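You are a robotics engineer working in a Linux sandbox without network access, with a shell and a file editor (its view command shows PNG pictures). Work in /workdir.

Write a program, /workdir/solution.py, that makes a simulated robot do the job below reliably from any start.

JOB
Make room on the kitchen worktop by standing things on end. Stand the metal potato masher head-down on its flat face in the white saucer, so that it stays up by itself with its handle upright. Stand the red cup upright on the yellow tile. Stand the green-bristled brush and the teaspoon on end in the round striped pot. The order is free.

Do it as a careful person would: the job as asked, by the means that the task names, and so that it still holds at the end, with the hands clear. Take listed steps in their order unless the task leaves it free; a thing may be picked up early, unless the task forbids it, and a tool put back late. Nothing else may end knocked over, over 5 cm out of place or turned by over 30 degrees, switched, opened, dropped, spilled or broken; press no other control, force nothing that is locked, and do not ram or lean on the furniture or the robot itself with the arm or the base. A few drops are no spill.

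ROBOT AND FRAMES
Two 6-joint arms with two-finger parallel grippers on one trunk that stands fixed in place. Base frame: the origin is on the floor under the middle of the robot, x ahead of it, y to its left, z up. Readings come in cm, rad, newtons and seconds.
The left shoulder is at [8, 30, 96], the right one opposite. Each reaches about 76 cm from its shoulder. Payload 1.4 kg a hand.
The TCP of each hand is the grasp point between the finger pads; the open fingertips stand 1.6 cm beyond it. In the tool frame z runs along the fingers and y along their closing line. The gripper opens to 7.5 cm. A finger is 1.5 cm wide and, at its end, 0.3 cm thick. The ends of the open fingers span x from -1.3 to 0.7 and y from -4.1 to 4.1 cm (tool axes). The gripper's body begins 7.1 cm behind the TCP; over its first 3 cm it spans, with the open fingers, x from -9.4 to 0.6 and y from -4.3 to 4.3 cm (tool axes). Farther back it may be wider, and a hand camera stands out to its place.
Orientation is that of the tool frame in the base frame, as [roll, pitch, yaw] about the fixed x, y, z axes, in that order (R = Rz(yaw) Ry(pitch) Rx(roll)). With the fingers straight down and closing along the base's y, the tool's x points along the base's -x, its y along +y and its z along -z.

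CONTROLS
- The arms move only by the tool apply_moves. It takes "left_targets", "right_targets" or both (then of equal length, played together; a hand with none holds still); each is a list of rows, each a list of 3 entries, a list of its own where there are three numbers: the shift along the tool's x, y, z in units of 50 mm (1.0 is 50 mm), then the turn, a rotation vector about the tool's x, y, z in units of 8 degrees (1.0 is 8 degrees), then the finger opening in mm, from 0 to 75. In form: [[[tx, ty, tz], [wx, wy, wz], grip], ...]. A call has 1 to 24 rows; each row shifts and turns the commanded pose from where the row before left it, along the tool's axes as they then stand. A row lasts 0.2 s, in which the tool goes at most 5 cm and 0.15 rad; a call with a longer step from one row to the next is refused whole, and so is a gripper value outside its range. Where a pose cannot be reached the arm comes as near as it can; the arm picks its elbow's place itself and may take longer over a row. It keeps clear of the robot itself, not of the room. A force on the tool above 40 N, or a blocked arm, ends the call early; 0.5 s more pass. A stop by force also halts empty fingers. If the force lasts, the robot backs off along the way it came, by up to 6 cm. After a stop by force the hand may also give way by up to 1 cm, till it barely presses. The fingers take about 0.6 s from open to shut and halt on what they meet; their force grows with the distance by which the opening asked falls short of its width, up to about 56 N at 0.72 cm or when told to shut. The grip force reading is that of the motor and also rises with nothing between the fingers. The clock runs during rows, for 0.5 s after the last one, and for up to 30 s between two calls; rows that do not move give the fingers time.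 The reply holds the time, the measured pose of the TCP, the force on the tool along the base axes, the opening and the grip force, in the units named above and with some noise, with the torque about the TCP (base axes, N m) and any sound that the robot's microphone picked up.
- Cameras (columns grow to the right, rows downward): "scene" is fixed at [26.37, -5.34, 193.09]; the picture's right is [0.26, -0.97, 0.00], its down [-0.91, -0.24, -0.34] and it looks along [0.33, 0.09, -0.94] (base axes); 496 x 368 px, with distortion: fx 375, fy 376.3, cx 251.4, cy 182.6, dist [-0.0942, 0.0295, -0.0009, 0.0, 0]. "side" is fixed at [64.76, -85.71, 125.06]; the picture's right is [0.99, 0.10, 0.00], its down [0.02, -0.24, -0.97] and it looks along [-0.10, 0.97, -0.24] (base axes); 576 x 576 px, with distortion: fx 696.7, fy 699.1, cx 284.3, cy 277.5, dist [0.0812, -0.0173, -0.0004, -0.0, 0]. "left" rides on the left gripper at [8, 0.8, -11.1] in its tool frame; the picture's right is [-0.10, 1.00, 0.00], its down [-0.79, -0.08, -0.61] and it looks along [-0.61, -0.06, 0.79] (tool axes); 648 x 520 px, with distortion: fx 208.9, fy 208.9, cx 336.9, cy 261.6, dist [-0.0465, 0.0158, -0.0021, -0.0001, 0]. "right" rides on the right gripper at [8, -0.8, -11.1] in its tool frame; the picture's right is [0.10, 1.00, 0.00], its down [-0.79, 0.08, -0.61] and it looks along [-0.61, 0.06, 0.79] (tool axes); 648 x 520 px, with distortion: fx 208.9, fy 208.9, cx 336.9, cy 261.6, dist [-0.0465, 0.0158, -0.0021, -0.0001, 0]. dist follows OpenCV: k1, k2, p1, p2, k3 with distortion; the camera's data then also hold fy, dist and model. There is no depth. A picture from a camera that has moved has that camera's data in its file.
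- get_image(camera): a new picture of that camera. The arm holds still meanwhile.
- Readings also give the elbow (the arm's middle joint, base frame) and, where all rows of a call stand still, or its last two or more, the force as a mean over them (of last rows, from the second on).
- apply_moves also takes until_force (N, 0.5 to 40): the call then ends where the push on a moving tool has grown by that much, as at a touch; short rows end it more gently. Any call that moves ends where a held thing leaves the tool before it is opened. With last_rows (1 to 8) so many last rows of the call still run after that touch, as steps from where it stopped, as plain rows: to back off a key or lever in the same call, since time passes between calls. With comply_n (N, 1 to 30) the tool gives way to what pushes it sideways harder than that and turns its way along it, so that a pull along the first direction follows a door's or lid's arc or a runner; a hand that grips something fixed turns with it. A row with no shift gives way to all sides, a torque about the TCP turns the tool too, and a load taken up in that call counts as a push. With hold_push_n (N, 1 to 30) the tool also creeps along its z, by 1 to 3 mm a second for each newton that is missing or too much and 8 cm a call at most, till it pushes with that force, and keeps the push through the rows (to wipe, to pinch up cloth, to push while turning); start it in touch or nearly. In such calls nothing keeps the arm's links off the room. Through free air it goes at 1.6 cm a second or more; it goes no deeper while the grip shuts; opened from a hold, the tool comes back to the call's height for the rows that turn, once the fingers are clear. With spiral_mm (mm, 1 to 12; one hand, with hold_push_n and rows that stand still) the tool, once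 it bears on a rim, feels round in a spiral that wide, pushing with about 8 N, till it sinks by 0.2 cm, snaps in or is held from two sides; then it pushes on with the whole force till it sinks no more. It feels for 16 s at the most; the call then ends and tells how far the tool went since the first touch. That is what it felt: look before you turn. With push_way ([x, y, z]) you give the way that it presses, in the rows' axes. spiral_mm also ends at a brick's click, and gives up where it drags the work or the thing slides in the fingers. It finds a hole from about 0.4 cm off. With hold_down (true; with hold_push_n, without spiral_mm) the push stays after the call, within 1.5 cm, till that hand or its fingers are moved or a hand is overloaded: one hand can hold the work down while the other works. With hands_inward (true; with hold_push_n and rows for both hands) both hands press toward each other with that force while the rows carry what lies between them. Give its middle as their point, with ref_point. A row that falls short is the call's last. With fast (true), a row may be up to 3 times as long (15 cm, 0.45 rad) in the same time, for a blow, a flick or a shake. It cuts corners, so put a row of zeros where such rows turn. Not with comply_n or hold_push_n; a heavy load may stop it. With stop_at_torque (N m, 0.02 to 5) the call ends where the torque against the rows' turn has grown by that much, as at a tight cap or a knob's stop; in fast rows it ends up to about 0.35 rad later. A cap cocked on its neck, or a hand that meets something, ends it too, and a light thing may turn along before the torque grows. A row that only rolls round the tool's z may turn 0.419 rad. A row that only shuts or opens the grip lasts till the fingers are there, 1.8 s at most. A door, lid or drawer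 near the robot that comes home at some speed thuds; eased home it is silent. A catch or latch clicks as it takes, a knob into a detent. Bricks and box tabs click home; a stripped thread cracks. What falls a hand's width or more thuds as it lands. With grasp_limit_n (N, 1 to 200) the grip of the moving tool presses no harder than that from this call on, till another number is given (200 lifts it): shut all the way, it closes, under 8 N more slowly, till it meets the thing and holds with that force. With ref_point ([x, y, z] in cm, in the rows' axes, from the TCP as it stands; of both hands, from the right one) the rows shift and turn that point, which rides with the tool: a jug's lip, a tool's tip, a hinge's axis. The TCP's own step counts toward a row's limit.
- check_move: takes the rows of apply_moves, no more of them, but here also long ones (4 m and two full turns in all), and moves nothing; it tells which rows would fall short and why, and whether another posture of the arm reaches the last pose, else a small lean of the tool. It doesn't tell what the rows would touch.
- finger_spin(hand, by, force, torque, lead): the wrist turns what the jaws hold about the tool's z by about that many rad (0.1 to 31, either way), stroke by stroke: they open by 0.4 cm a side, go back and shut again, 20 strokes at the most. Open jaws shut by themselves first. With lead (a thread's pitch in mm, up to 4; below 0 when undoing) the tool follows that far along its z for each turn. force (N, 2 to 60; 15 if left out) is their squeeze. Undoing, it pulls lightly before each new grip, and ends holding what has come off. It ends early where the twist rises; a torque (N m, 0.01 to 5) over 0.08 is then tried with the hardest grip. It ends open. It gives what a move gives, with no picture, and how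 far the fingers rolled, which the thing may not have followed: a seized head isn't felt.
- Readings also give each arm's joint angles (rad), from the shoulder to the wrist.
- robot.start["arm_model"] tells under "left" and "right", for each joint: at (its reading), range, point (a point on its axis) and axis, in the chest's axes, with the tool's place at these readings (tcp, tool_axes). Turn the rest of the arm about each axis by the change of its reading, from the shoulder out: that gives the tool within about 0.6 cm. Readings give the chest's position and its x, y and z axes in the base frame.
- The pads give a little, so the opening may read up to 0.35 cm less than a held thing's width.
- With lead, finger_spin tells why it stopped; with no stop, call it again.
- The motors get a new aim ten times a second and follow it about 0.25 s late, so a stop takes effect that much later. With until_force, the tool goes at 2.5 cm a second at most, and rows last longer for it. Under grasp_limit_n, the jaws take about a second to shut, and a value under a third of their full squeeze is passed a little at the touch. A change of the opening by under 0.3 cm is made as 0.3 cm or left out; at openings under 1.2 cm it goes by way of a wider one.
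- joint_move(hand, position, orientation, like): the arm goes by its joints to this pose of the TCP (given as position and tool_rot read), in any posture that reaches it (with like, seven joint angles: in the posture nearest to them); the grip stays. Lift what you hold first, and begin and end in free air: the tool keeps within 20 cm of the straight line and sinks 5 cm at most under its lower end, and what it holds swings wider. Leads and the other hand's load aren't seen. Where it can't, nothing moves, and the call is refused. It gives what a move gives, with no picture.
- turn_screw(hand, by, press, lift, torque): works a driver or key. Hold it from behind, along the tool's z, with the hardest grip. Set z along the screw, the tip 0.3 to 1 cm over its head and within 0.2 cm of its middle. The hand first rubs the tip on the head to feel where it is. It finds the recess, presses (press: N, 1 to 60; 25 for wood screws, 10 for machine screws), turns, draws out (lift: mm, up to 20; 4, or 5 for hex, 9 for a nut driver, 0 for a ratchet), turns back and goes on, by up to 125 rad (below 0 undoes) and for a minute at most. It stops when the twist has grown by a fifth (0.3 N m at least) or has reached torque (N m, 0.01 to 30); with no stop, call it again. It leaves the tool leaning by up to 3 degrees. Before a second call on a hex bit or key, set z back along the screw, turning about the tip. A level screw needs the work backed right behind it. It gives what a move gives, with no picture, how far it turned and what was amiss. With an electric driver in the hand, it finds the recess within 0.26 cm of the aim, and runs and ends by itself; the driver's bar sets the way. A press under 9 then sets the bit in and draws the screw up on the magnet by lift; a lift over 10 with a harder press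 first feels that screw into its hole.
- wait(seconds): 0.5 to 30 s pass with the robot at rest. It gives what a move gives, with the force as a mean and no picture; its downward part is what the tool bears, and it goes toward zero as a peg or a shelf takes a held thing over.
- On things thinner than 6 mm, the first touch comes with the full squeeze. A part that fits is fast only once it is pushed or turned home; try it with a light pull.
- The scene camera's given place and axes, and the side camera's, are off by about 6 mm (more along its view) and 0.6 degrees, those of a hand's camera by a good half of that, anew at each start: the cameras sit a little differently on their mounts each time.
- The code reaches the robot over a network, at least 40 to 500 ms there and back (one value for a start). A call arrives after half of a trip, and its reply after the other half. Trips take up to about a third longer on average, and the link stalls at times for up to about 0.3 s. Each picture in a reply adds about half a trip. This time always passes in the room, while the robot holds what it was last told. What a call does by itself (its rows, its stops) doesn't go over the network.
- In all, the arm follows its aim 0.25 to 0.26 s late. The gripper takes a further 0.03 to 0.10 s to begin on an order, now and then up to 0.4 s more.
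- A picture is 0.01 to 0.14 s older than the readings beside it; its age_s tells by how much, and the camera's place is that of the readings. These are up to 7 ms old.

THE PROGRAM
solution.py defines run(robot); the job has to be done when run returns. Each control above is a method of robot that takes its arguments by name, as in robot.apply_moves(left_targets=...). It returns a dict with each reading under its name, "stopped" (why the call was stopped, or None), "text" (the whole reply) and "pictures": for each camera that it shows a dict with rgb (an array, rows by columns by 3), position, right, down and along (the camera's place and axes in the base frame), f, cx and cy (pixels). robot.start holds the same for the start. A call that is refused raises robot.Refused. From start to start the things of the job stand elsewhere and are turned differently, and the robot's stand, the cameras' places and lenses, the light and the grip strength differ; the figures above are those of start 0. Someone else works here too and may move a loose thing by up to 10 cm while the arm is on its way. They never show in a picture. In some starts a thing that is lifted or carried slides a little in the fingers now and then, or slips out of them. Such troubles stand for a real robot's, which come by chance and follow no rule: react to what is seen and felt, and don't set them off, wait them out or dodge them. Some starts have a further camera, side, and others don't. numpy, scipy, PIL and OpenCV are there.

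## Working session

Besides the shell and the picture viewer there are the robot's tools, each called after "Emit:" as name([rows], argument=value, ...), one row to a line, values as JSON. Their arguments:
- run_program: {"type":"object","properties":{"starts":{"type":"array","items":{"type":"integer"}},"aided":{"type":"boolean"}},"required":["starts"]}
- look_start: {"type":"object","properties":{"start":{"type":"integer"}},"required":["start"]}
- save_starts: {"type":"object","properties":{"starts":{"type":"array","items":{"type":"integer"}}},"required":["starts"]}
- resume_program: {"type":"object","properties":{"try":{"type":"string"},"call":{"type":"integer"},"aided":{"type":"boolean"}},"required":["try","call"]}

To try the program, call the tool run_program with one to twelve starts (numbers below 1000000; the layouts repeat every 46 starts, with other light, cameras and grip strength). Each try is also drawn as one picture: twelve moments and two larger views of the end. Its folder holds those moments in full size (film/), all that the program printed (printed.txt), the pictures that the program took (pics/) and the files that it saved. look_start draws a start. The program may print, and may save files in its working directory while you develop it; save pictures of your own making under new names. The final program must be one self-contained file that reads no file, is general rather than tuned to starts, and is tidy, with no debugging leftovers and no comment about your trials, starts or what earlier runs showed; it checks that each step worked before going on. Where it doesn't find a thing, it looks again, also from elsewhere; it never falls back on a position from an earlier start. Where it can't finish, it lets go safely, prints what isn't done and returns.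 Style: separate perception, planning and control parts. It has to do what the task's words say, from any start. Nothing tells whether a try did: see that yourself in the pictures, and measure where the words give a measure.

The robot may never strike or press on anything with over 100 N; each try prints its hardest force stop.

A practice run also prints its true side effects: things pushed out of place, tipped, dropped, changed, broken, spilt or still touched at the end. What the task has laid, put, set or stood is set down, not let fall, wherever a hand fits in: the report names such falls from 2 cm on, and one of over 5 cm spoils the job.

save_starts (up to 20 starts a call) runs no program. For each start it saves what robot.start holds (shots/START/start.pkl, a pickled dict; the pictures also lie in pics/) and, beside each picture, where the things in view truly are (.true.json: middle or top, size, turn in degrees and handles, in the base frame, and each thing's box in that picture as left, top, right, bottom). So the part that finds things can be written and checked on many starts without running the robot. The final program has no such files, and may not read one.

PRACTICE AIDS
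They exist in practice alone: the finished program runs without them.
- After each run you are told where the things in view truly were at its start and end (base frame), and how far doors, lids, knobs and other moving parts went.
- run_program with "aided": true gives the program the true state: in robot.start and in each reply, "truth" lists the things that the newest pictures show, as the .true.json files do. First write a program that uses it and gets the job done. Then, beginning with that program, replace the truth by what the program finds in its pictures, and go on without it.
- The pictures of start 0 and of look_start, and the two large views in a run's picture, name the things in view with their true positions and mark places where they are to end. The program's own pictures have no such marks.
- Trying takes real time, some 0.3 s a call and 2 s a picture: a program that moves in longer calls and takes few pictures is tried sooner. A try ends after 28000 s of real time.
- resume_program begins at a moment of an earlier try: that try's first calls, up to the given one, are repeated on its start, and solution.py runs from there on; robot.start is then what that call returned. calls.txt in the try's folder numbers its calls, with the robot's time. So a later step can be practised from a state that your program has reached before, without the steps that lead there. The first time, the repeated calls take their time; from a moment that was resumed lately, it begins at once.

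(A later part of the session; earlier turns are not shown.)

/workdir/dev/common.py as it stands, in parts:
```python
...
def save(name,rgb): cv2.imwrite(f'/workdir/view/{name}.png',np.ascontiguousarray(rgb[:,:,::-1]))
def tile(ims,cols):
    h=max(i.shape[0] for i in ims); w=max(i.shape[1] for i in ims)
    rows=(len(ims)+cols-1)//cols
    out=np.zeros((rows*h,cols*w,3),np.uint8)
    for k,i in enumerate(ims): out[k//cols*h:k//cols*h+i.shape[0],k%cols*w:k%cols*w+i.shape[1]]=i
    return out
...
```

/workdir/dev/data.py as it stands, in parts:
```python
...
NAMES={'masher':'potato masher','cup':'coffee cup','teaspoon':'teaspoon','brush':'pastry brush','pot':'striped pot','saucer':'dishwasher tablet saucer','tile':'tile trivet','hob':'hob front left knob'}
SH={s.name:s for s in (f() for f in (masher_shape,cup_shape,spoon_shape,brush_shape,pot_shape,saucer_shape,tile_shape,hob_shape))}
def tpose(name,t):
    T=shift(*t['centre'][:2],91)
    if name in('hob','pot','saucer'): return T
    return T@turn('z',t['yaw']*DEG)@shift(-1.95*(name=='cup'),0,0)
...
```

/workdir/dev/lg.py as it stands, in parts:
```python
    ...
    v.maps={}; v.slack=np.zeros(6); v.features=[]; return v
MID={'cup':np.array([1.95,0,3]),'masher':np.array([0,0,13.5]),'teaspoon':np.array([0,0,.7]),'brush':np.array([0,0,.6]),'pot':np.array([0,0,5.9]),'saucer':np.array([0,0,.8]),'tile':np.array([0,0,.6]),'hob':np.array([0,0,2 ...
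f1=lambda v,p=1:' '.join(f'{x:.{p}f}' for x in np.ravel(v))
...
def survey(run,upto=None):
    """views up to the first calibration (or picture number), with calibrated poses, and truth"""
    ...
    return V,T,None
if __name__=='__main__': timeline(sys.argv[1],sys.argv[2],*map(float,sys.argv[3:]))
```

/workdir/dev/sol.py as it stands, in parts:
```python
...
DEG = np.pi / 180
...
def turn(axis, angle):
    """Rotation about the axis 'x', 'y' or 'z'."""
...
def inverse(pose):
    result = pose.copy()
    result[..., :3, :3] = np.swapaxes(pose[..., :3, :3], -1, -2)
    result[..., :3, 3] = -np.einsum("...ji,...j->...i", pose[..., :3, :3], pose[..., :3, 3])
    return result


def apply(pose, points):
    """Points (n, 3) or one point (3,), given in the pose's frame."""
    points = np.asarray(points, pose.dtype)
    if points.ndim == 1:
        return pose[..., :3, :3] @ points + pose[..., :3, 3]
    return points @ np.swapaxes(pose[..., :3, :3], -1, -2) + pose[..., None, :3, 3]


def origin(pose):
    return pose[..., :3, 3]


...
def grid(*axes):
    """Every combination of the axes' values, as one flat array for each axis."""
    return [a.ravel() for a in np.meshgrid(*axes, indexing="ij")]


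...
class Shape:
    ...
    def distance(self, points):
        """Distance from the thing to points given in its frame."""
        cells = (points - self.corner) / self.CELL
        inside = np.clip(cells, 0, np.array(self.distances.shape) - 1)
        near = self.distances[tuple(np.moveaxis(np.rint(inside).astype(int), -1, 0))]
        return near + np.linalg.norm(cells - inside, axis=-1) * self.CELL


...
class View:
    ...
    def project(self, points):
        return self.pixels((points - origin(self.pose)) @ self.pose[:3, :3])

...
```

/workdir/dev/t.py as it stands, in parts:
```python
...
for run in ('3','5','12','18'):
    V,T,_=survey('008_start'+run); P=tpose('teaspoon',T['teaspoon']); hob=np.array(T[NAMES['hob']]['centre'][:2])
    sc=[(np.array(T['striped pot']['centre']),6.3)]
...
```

```bash
cd /workdir/dev; export OMP_NUM_THREADS=1 OPENBLAS_NUM_THREADS=1; cat > mos.py <<'E'
from lg import *
cv2.setNumThreads(1); S=SH['teaspoon']
def mosaic(views,low,high,others,CELL=.25):
    x,y=np.meshgrid(np.arange(low[0],high[0],CELL),np.arange(low[1],high[1],CELL),indexing='ij')
    places=np.stack([x,y,np.full(x.shape,91.8)],-1); total=np.zeros(x.shape); weight=np.zeros(x.shape)
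    for v in views:
        uv=v.project(places); flat=cv2.remap(v.rgb,uv,None,cv2.INTER_LINEAR,borderMode=cv2.BORDER_REPLICATE)
        odd=np.linalg.norm(np.log((flat+20.)/(cv2.medianBlur(flat,25)+20.)),axis=2)
        free=np.uint8(~v.hidden)
        for pts in others:
            if apply(inverse(v.pose),pts)[:,2].min()>1:
                m=np.zeros_like(free); cv2.fillConvexPoly(m,cv2.convexHull(np.int32(v.project(pts))),1); free&=1-cv2.dilate(m,np.ones((5,5),np.uint8))
        rays=origin(v.pose)-places; d=np.linalg.norm(rays,axis=-1)
        w=cv2.remap(free,uv,None,cv2.INTER_NEAREST)*np.minimum(v.focal[0]*rays[...,2]/d**2/3,1)**2
        total+=w*np.clip(odd/.3-.3,0,1); weight+=w
    return np.float32(total/(weight+.2))
def match(M,low,CELL=.25):
    ax=np.arange(-40,41)*CELL; pts=np.stack(grid(ax,ax,[.7]),1); res=[]; angles=np.arange(0,360,6)*DEG
    for a in angles:
        p=apply(turn('z',-a),pts); d=np.min([S.distance(p*[1,1,0]+[0,0,z]) for z in(.2,.7,1.1)],0).reshape(81,81); x=p[:,0].reshape(81,81)
        f=lambda k:cv2.filter2D(M,-1,np.float32(k/k.sum()),borderType=cv2.BORDER_CONSTANT)
        res.append(f((d<.1)&(x>2.4))*.6+f((d<.1)&(x<2.4))*.4-f((d>.7)&(d<1.8))*1.5)
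    return np.array(res),angles
if __name__=='__main__':
  ims=[]
  for run in ('3','5','12','18'):
    V,T,_=survey('008_start'+run); P=tpose('teaspoon',T['teaspoon']); hob=np.array(T[NAMES['hob']]['centre'][:2]); low,high=hob+(-14.5,-74),hob+(33,-4.8)
    others=[apply(tpose(k,T[NAMES[k]]),SH[k].hull) for k in NAMES if k not in('hob','teaspoon')]
    for name,vs in (('all',V),('scene',V[:1])):
        t=time.time(); M=mosaic(vs,low,high,others); R,ang=match(M,low); t=time.time()-t
        k,i,j=np.unravel_index(R.argmax(),R.shape); x,y=np.meshgrid(np.arange(M.shape[0])*.25+low[0],np.arange(M.shape[1])*.25+low[1],indexing='ij')
        far=np.hypot(x-P[0,3],y-P[1,3])>10
        print(run,name,f1([x[i,j]-P[0,3],y[i,j]-P[1,3],(ang[k]/DEG-T['teaspoon']['yaw']+180)%360-180]),'score',f1([R.max(),(R*far).max()],2),f1(t))
        ims.append(np.repeat(np.uint8(M[::-1,::-1,None]*255),3,2))
  save('z',tile(ims,4))
E
python3 mos.py
```

```text
3 all -0.2 0.1 2.0 score 0.71 0.40 4.7
3 scene 0.1 -0.1 2.0 score 0.61 0.50 4.3
5 all -0.2 -0.2 -1.0 score 0.62 0.41 4.7
5 scene 18.8 -61.0 89.0 score 0.49 0.49 4.1
12 all 0.0 0.8 0.0 score 0.60 0.40 4.4
12 scene 0.0 0.3 0.0 score 0.45 0.33 3.9
18 all -0.3 0.2 -2.0 score 0.58 0.38 4.2
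18 scene 11.2 -55.0 58.0 score 0.42 0.42 4.1
```

View /workdir/view/z.png

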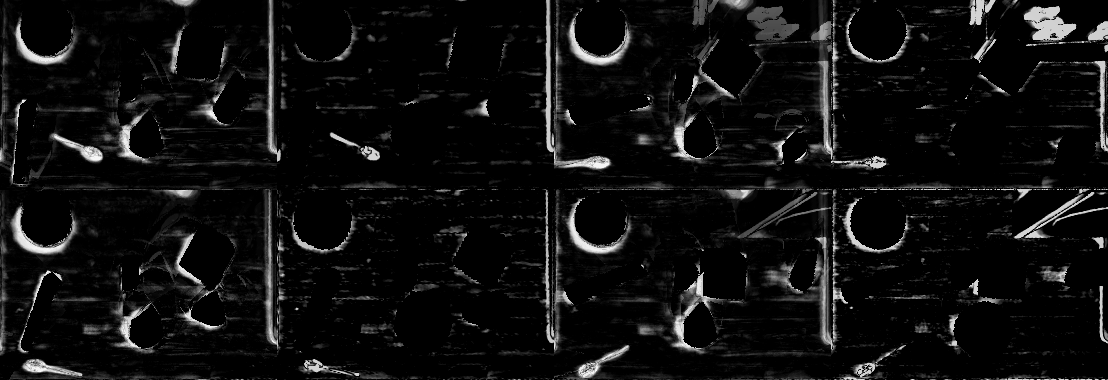

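```bash
cd /workdir; ls; wc -l src/*.py dev/*.py
```

```text
dev
pics
runs
shots
solution.py
src
start0
view
    26 src/p0_header.py
   168 src/p1_geometry.py
   257 src/p2_shapes.py
   123 src/p3_views.py
   185 src/p4_calib.py
   128 src/p5_fit.py
   261 src/p6_world.py
   404 src/p7_plan.py
   236 src/p8_control.py
   108 src/p9_job.py
    94 dev/ba0.py
    28 dev/cal1.py
    27 dev/cal2.py
    29 dev/cal3.py
    15 dev/common.py
    29 dev/data.py
    10 dev/explore1.py
    39 dev/explore2.py
    47 dev/explore3.py
    31 dev/explore_base.py
    26 dev/fit0.py
    11 dev/hy.py
    31 dev/kin0.py
     8 dev/lay.py
    55 dev/lg.py
    18 dev/logger.py
    14 dev/m10.py
    13 dev/m2.py
    13 dev/m3.py
    19 dev/m4.py
    16 dev/m5.py
    13 dev/m6.py
    25 dev/m7.py
    16 dev/m8.py
    16 dev/m9.py
    44 dev/meas.py
    35 dev/mos.py
    30 dev/plantest.py
     7 dev/prof.py
  1896 dev/sol.py
    12 dev/t.py
  4563 total
```

```bash
cd /workdir; cat src/p0*.py src/p1*.py src/p2*.py
```

```text
"""Stand a masher in a saucer, a cup on a tile, and a brush and a teaspoon in a pot.

Lengths are in cm and angles in rad. A pose is a 4 x 4 matrix in the base frame;
most functions take whole arrays of poses at once.
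"""
import contextlib
import copy
import itertools
from dataclasses import dataclass, field, replace

import cv2
import numpy as np
from scipy import ndimage, sparse
from scipy.spatial.distance import cdist
from scipy.spatial.transform import Rotation

HANDS = ("left", "right")
WORKTOP = 91.0
X, Y, UP = np.eye(3)
DEG = np.pi / 180


class Setback(Exception):
    """A step did not work out; the job looks again and decides anew."""


# ======================================================================
# Geometry and kinematics
# ======================================================================

def unit(v):
    return v / np.maximum(np.linalg.norm(v, axis=-1, keepdims=True), 1e-9)


def shift(x, y=None, z=None):
    """Translation by a vector, or by three numbers."""
    v = np.asarray(x, float) if y is None else np.stack(np.broadcast_arrays(x, y, z), -1)
    pose = np.tile(np.eye(4), v.shape[:-1] + (1, 1))
    pose[..., :3, 3] = v
    return pose


def turn(axis, angle):
    """Rotation about the axis 'x', 'y' or 'z'."""
    i, j = {"x": (1, 2), "y": (2, 0), "z": (0, 1)}[axis]
    pose = np.tile(np.eye(4), np.shape(angle) + (1, 1))
    pose[..., i, i] = pose[..., j, j] = np.cos(angle)
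    pose[..., j, i] = np.sin(angle)
    pose[..., i, j] = -np.sin(angle)
    return pose


def screw(twist):
    """Pose from six numbers: a translation and a rotation vector."""
    twist = np.asarray(twist, float)
    pose = shift(twist[..., :3])
    matrices = Rotation.from_rotvec(twist[..., 3:].reshape(-1, 3)).as_matrix()
    pose[..., :3, :3] = matrices.reshape(twist.shape[:-1] + (3, 3))
    return pose


def unscrew(pose):
    vectors = Rotation.from_matrix(pose[..., :3, :3].reshape(-1, 3, 3)).as_rotvec()
    return np.concatenate([pose[..., :3, 3], vectors.reshape(pose.shape[:-2] + (3,))], -1)


def inverse(pose):
    result = pose.copy()
    result[..., :3, :3] = np.swapaxes(pose[..., :3, :3], -1, -2)
    result[..., :3, 3] = -np.einsum("...ji,...j->...i", pose[..., :3, :3], pose[..., :3, 3])
    return result


def apply(pose, points):
    """Points (n, 3) or one point (3,), given in the pose's frame."""
    points = np.asarray(points, pose.dtype)
    if points.ndim == 1:
        return pose[..., :3, :3] @ points + pose[..., :3, 3]
    return points @ np.swapaxes(pose[..., :3, :3], -1, -2) + pose[..., None, :3, 3]


def origin(pose):
    return pose[..., :3, 3]


def apart(a, b):
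    """Level distance between two poses."""
    return np.linalg.norm(a[..., :2, 3] - b[..., :2, 3], axis=-1)


def offset(a, b, lever=10.0):
    """How far two poses differ, counting their turn by what it does at a lever's end."""
    twist = unscrew(inverse(a) @ b)
    return np.linalg.norm(twist[..., :3], axis=-1) + lever * np.linalg.norm(twist[..., 3:], axis=-1)


def angle_between(a, b):
    return np.arccos(np.clip(np.sum(unit(a) * unit(b), -1), -1, 1))


def grid(*axes):
    """Every combination of the axes' values, as one flat array for each axis."""
    return [a.ravel() for a in np.meshgrid(*axes, indexing="ij")]


def subdivide(corners, marks, step):
    """Postures along a path, so dense that the marks on the arm move about a step at a time."""
    path = [np.array(corners[:1])]
    for a, b in zip(corners[:-1], corners[1:]):
        moves = np.diff(marks(np.linspace(a, b, 5)), axis=0)
        count = int(4 * np.linalg.norm(moves, axis=-1).max() / step) + 1
        path.append(np.linspace(a, b, count + 1)[1:])
    return np.concatenate(path)


def opposite(hand):
    return HANDS[1 - HANDS.index(hand)]


def tool_pose(position, heading, tilt, roll=0.0):
    """Tool whose fingers are tilted from straight down toward the heading."""
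    return shift(position) @ turn("z", heading) @ turn("y", np.pi - tilt) @ turn("z", roll)


@dataclass
class Arm:
    """Kinematics from an arm's joint readings: yaw, three pitches, side and roll.

    Without errors it gives the pose that the robot reads, with them the true one.
    errors: 6 joint offsets, 3 sags of the pitch joints, 3 for a shift of the whole arm.
    """
    hand: str
    errors: np.ndarray = field(default_factory=lambda: np.zeros(12))

    SHOULDER, UPPER, FORE, WRIST, TOOL = 2.0, 26.4, (-6.0, 0, 24.5), 7.4, (4.4, 0, 16.65)
    LOW = np.array([-2.5, -1.53, 0.3, -1.535, -1.535, -2.059])
    HIGH = np.array([2.5, 2.05, 3.05, 1.535, 1.535, 2.059])
    HOME = np.array([0, 0.137, 2.065, 0.935, 0, 0])

    def __post_init__(self):
        """The position readings are about right at home, in spite of the offsets."""
        self.side = 1 if self.hand == "left" else -1
        self.base = np.array([6.0, 30.0 * self.side, 96.0])
        drift = origin(self._chain(self.HOME + self._offset(self.HOME))[-1]
                       - self._chain(self.HOME)[-1])
        self.base += self.errors[9:] - drift

    def _offset(self, q):
        pitch = np.cumsum(q[..., 1:4], -1)
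        lever = np.cumsum(np.sin(pitch - [0, 0.24, 0])[..., ::-1], -1)[..., ::-1]
        offset = self.errors[:6] + np.zeros_like(q)
        offset[..., 1:4] += self.errors[6:9] * (lever - [1.5, 1.2, 0.5])
        return offset

    def _chain(self, q):
        q = np.moveaxis(q, -1, 0)
        upper = shift(self.base) @ turn("z", q[0]) @ shift(self.SHOULDER, 0, 0) @ turn("y", q[1])
        fore = upper @ shift(0, 0, self.UPPER) @ turn("y", q[2])
        wrist = fore @ shift(self.FORE) @ turn("y", q[3])
        knuckle = wrist @ shift(0, 0, self.WRIST) @ turn("x", q[4])
        return upper, fore, wrist, knuckle @ turn("z", q[5]) @ shift(self.TOOL)

    def links(self, q):
        """Poses of upper arm, forearm, wrist and tool."""
        q = np.asarray(q, float)
        return self._chain(q + self._offset(q))

    def tool(self, q):
        return self.links(q)[-1]

    def joints(self, tool):
        """Joint readings for tool poses; the elbow is beyond its end where the arm is too short."""
        x, y, z = np.moveaxis(apply(tool, -np.array(self.TOOL)) - self.base, -1, 0)
        yaw = np.arctan2(y, x)
        m = turn("z", -yaw) @ tool
        pitch = (np.arctan2(m[..., 0, 2], m[..., 2, 2]) + 1) % (2 * np.pi) - 1
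        side = -np.arcsin(np.clip(m[..., 1, 2], -1, 1))
        roll = np.arctan2(m[..., 1, 0], m[..., 1, 1])
        out = np.hypot(x, y) - self.SHOULDER - self.WRIST * np.sin(pitch)
        up = z - self.WRIST * np.cos(pitch)
        upper, fore = self.UPPER, np.linalg.norm(self.FORE)
        cosine = (out ** 2 + up ** 2 - upper ** 2 - fore ** 2) / (2 * upper * fore)
        bend = np.arccos(np.clip(cosine, -1, 1))
        shoulder = np.arctan2(out, up) - np.arctan2(fore * np.sin(bend),
                                                    upper + fore * np.cos(bend))
        elbow = bend + np.arctan2(-self.FORE[0], self.FORE[2])
        q = np.stack([yaw, shoulder, elbow, pitch - shoulder - elbow, side, roll], -1)
        return q - self._offset(q - self._offset(q))

    def leeway(self, q):
        """How far the joints are from their ends; below zero where out of reach."""
        return np.minimum(q - self.LOW, self.HIGH - q).min(-1)


# ======================================================================
# Shapes of the things and of the robot
# ======================================================================

def line(*corners, step=1.0):
    """Points along a polyline and its direction there. Further columns are carried along."""
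    corners = np.array(corners, float)
    runs = np.diff(corners[:, :3], axis=0)
    marks = np.r_[0, np.cumsum(np.linalg.norm(runs, axis=1))]
    count = max(1, round(marks[-1] / step))
    at = (np.arange(count) + 0.5) * marks[-1] / count
    points = np.stack([np.interp(at, marks, column) for column in corners.T], 1)
    return points, unit(runs[np.searchsorted(marks, at) - 1])


def ring(radius, z, count, x=0.0):
    angles = 2 * np.pi * (np.arange(count) + 0.5) / count
    out = np.stack([np.cos(angles), np.sin(angles), 0 * angles], 1)
    return out * radius + [x, 0, z], np.cross(UP, out)


def box(x, y, z, step):
    """Outline of a level rectangle, counter-clockwise."""
    return line((x, y, z), (-x, y, z), (-x, -y, z), (x, -y, z), (x, y, z), step=step)


def facing(tangents, slope):
    """Outward normals of a level outline, raised by slope; zero where seen from all sides."""
    if slope is None:
        return 0 * tangents
    return np.cross(tangents, UP) * np.cos(slope * DEG) + UP * np.sin(slope * DEG)


def crease(curve, slope=None):
    """Edge probes on a sharp edge: point, tangent, two half axes (none) and normal."""
    points, tangents = curve
    return np.stack([points, tangents, 0 * points, 0 * points, facing(tangents, slope)], 1)


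def rod(curve, thin):
    """Edge probes on both outlines of a rod; its points carry half width and half thickness."""
    points, tangents = curve
    across = unit(np.cross(tangents, thin))
    axes = [across * points[:, 3:4], np.cross(across, tangents) * points[:, 4:5], 0 * across]
    return np.concatenate([np.stack([points[:, :3], side * tangents] + axes, 1)
                           for side in (1, -1)])


def spots(colour, *curves, slope=None):
    """Colour probes: the colour's name, points and normals."""
    return (colour, np.concatenate([points[:, :3] for points, _ in curves]),
            facing(np.concatenate([tangents for _, tangents in curves]), slope))


def lathe(*profile):
    """Dense points on a body of revolution, from (radius, z) corners."""
    points = line(*[(r, 0, z) for r, z in profile], step=0.25)[0]
    return np.concatenate([ring(r, z, 4 + int(r * 25))[0] for r, _, z in points])


def strip(*corners, thin):
    """Dense points in a rod; its corners carry half width and half thickness."""
    points, tangents = line(*corners, step=0.2)
    across = unit(np.cross(tangents, thin))
    return np.concatenate([points[:, :3] + a * across * points[:, 3:4]
                           + b * np.cross(across, tangents) * points[:, 4:5]
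                           for a in np.linspace(-1, 1, 1 + 2 * int(4 * points[:, 3].max() + 1))
                           for b in (-1, 1)])


class Shape:
    """A thing in its own frame, whose origin is where it rests on the worktop.

    edges and spots are probes to find it with, solid is a cloud of points that fills it,
    and rests are the ways it can lie, the usual one first.
    """
    CELL, BORDER = 0.25, 5.0

    def __init__(self, name, edges, spots=(), solid=(), rests=(np.eye(4),)):
        self.name, self.spots, self.rests, self.solid = name, spots, np.array(rests), bool(solid)
        self.edges = np.concatenate(edges).astype(np.float32)
        if solid:
            cloud = np.concatenate(solid)
            self.corner = cloud.min(0) - self.BORDER
            cells = np.rint((cloud - self.corner) / self.CELL).astype(int)
            empty = np.ones(cells.max(0) + int(self.BORDER / self.CELL), bool)
            empty[tuple(cells.T)] = False
            self.distances = (ndimage.distance_transform_edt(empty) * self.CELL).astype(np.float32)
            self.hull = self._spread_out(cloud, 40)
            self.middle = (cloud.min(0) + cloud.max(0)) / 2

    @staticmethod
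    def _spread_out(cloud, count):
        chosen, gaps = [], np.linalg.norm(cloud - cloud.mean(0), axis=1)
        for _ in range(count):
            chosen.append(cloud[gaps.argmax()])
            gaps = np.minimum(gaps if len(chosen) > 1 else np.inf,
                              np.linalg.norm(cloud - chosen[-1], axis=1))
        return np.array(chosen)

    def distance(self, points):
        """Distance from the thing to points given in its frame."""
        cells = (points - self.corner) / self.CELL
        inside = np.clip(cells, 0, np.array(self.distances.shape) - 1)
        near = self.distances[tuple(np.moveaxis(np.rint(inside).astype(int), -1, 0))]
        return near + np.linalg.norm(cells - inside, axis=-1) * self.CELL


def masher_shape():
    handle = (0, 0, 7.5, 0.8, 0.22), (0, 0, 24.5, 0.8, 0.22)
    wires = [(x, 0, z, 0.22, 0.22) for x, z in ((-2.85, 0.7), (0, 7.4), (2.85, 0.7))]
    eye = [(1.13 * np.sin(a), 0, 25.7 - 1.13 * np.cos(a), 0.17, 0.17)
           for a in np.linspace(0, 2 * np.pi, 9)]
    plate = (-3.3, 0, 0.15, 1.75, 0.15), (3.3, 0, 0.15, 1.75, 0.15)
    return Shape(
        "masher",
        [rod(line(*handle, step=1.4), Y), rod(line(*wires, step=1.4), Y), rod(line(*eye), Y),
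         crease(box(3.3, 1.75, 0.15, 1.0))],
        [spots("dark", line(*handle, step=2.5)), spots("dark", box(2.3, 0.9, 0.3, 2.2))],
        [strip(*handle, thin=Y), strip(*wires, thin=Y), strip(*eye, thin=Y), strip(*plate, thin=UP)],
        [np.eye(4), shift(0, 12, 1.75) @ turn("x", 93.4 * DEG),
         shift(12, 0, 3.3) @ turn("y", -94.5 * DEG)])


def cup_shape():
    body = (0, 0, 0.5, 2.78, 2.78), (0, 0, 5.9, 3.25, 3.25)
    handle = [(x, 0, z, 0.5, 0.5) for x, z in ((3.3, 5.0), (5.2, 5.0), (6.2, 4.4), (6.5, 3.3),
                                               (6.1, 2.1), (5.0, 1.45), (3.0, 1.3))]
    return Shape(
        "cup",
        [rod(line(*body), Y), rod(line(*handle), Y), crease(ring(2.97, 5.92, 20)),
         crease(ring(3.22, 5.95, 16), 150), crease(ring(2.68, 0.2, 16), -15)],
        [spots("red", ring(3.1, 4.6, 8), ring(2.85, 1.8, 8), slope=-5),
         spots("red", line(*handle[:4], step=0.9), slope=90),
         spots("pale", ring(1.8, 5.9, 5), slope=90)],
        [lathe((0, 0), (2.65, 0), (3.2, 6)), strip(*handle, thin=Y)],
        [np.eye(4)] + [shift(0, 0, 2.6) @ turn("y", 84.3 * DEG) @ turn("z", side * 65 * DEG)
                       for side in (1, -1)])


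def spoon_shape():
    handle = [(-7, 0, 0.12, 0.33, 0.1), (-5.5, 0, 0.18, 0.38, 0.1), (-4, 0, 0.35, 0.36, 0.1),
              (-2, 0, 0.7, 0.3, 0.1), (0, 0, 1.0, 0.22, 0.1), (2.3, 0, 1.3, 0.18, 0.1)]
    angles = np.linspace(0, 2 * np.pi, 17)
    rim = np.stack([4.72 - 2.3 * np.cos(angles), -1.45 * np.sin(angles),
                    1.05 + 0.25 * np.cos(angles)], 1)
    bowl = [(x, 0, 0.65, y, 0.3 * y) for x, y, _ in rim[8:] * (1, 1, 0)]
    return Shape(
        "teaspoon",
        [rod(line(*handle, step=0.8), UP), crease(line(*rim[1:-1], step=0.7)),
         crease(line((-7, 0.1, 0.12), (-7, -0.1, 0.12)))],
        [spots("busy", line(*handle, step=1.8)), spots("busy", line((3, 0, 1), (6.4, 0, 0.8)))]
        + [spots("busy", line((3.6, y, 1), (6, y, 0.8))) for y in (-1, 1)]
        + [spots("bare", line((-7, y, 0), (1, y, 0), (5, 1.9 * y, 0), (9.5, y / 2, 0), step=3.5))
           for y in (-1.7, 1.7)],
        [strip(*handle, thin=UP), strip(*bowl, thin=UP)],
        [np.eye(4), shift(0, 0, 1.6) @ turn("y", -5 * DEG) @ turn("x", np.pi)])


def brush_shape():
    handle = [(-10.3, 0, 0.55, 0.85, 0.5), (-7.5, 0, 0.55, 0.95, 0.5), (-3, 0, 0.55, 0.8, 0.5),
              (1, 0, 0.55, 0.95, 0.5), (4.3, 0, 0.55, 1.25, 0.5)]
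    head = (4.3, 0, 0.55, 1.7, 0.55), (10.3, 0, 0.55, 1.75, 0.45)
    return Shape(
        "brush",
        [rod(line(*handle), UP), rod(line(*head), UP),
         crease(line((4.3, -1.2, 0.8), (4.3, 1.2, 0.8), step=0.6)),
         crease(line((10.3, -1.4, 0.55), (10.3, 1.4, 0.55), step=0.7)),
         crease(line((-10.3, -0.5, 0.55), (-10.3, 0.5, 0.55), step=0.5))],
        [spots("green", *[line((4.5, y, 0.7), (10.1, y, 0.7), step=1.4) for y in (-0.9, 0.9)])],
        [strip(*handle, thin=UP), strip(*head, thin=UP)])


def pot_shape():
    wall = ((3.6, 0), (4.0, 1.1), (5.3, 2.4), (6.0, 4.0), (6.3, 5.8), (5.9, 8.1), (5.5, 9.2),
            (4.9, 10.1), (3.7, 11.5), (3.3, 11.9), (2.9, 11.7))
    stripes = ((3.2, 11.95, None), (3.7, 11.55, 50), (4.9, 10.1, 35), (5.5, 9.15, 25),
               (5.8, 8.1, 15), (5.9, 3.9, -15))
    return Shape(
        "pot",
        [crease(ring(r, z, 16), slope) for r, z, slope in stripes],
        [spots("yellow", ring(4.3, 10.85, 10), slope=45),
         spots("green", ring(5.68, 8.6, 10), slope=15)],
        [lathe(*wall)])


def saucer_shape():
    return Shape(
        "saucer",
        [crease(ring(6.5, 1.2, 40)), crease(ring(3.8, 0.5, 8))],
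        [spots("white", ring(5.5, 1.2, 10), ring(2.2, 0.5, 4)), spots("wood", ring(8.5, 0, 8))],
        [lathe((0, 0.4), (3.75, 0.4), (4.9, 1.2), (6.5, 1.6))])


def tile_shape():
    return Shape(
        "tile",
        [crease(box(5.2, 5.2, 1.2, 1.0))],
        [spots("yellow", box(4.3, 4.3, 1.2, 2.2)), spots("wood", ring(9.5, 0, 6))],
        [strip((-5.25, 0, 0.6, 5.25, 0.55), (5.25, 0, 0.6, 5.25, 0.55), thin=UP)])


def hob_shape():
    """The row of knobs, from the front one on, with the hob's and the worktop's edges."""
    knobs = (0, 12, 24)
    return Shape(
        "hob",
        [rod(line((x, 0, 1, 1.6, 1.6), (x, 0, 3.2, 1.5, 1.5), step=0.7), Y) for x in knobs]
        + [crease(line((-5, -5, 0.3), (30, -5, 0.3), step=3)),
           crease(line((-14.7, -60, 0), (-14.7, 10, 0), step=4))],
        [spots("dark", *[ring(0.6, 2.2, 3, x) for x in knobs]),
         spots("white", line((-5, -3.4, 0.6), (29, -3.4, 0.6), step=6)),
         spots("wood", line((-11, -20, 0), (-11, 10, 0), step=6))])


def fingers_shape():
    """The open fingers' outlines toward the hand's camera, in the tool frame."""
    outline = np.array([(-4.1, 3.75, -3.65), (-0.45, 3.75, 1.25), (0.45, 3.8, 1.58),
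                        (0.47, 4.05, 1.55), (0.75, 4.36, -1.55), (1.1, 5.75, -5.7)])
    return Shape("fingers", [crease(line(*outline * (1, side, 1), step=0.3)) for side in (1, -1)])


class Body:
    """Balls (x, y, z, radius) that fill an arm, in the frames of its links."""
    UPPER = [(0, 0, z, 3.5) for z in (15, 20)] + [(0, 0, 26.4, 4.8)]
    FORE = [(-4.5, 0, 3, 4.2)] + [(-6, 0, z, 3.2) for z in (8, 12, 16, 20)]
    WRIST = [(0, 0, 0, 4.5), (0, 0, 7.4, 3.8), (-6.6, 0, 7.4, 4.2)]
    HAND = ([(-4.4, 0, z, 3.2) for z in (-9, -12.5)] + [(-8, 0, -10, 2.4)]
            + [(x, y, -7.6, 1.9) for x in (-0.8, -4.4, -8) for y in (-3.2, 0, 3.2)]
            + [(x, 0, -11.4, 1.2) for x in (0.5, 3, 5.5)] + [(8.5, 0, -11.6, 2.1)])
    # Balls (x, z, radius) that lie behind a finger's pad, from the tip on.
    FINGER = np.array([(0, 1.15, 0.45), (0.1, 0.3, 0.55), (-0.9, 0, 0.55), (0.1, -0.9, 0.7),
                       (-1.9, -1.3, 0.7), (0, -2.4, 0.95), (-3.4, -2.9, 0.95), (-0.2, -4.3, 1.3),
                       (-5.6, -4.4, 1.1), (-0.3, -6, 1.4), (-8.4, -5.7, 1.3)])
    RADII = np.r_[np.array(UPPER + FORE + WRIST + HAND)[:, 3], np.tile(FINGER[:, 2], 2)]
    LINKS = slice(0, len(UPPER + FORE + WRIST))
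    FINGERS = slice(-2 * len(FINGER), None)

    @classmethod
    def centres(cls, links, opening):
        """The balls' centres, for the links' poses."""
        x, z, radius = cls.FINGER.T
        fingers = [np.stack([x, side * (opening / 2 + radius), z], 1) for side in (1, -1)]
        parts = [np.array(part)[:, :3] for part in (cls.UPPER, cls.FORE, cls.WRIST, cls.HAND)]
        parts[-1] = np.concatenate([parts[-1]] + fingers)
        return np.concatenate([apply(link, part) for link, part in zip(links, parts)], -2)

    @staticmethod
    def blocks(opening):
        """Corners of convex blocks that hold what a hand's camera sees of the hand."""
        finger = np.array([(0.6, 0, 1.7), (-0.6, 0, 1.5), (0.6, 0.4, 1.7), (1.2, 2.3, -5.4),
                           (1.2, 2.3, -6.6), (1.2, 0, -6.6), (-6, 0, -6), (-5, 2, -7)])
        return [(finger + (0, opening / 2, 0)) * (1, side, 1) for side in (1, -1)] + [
            np.stack(grid((1.1, -9), (-4.6, 4.6), (-5.9, -8.4)), 1),
            np.stack(grid((-1.5, -6), (-2.8, 2.8), (-8, -15)), 1)]
```

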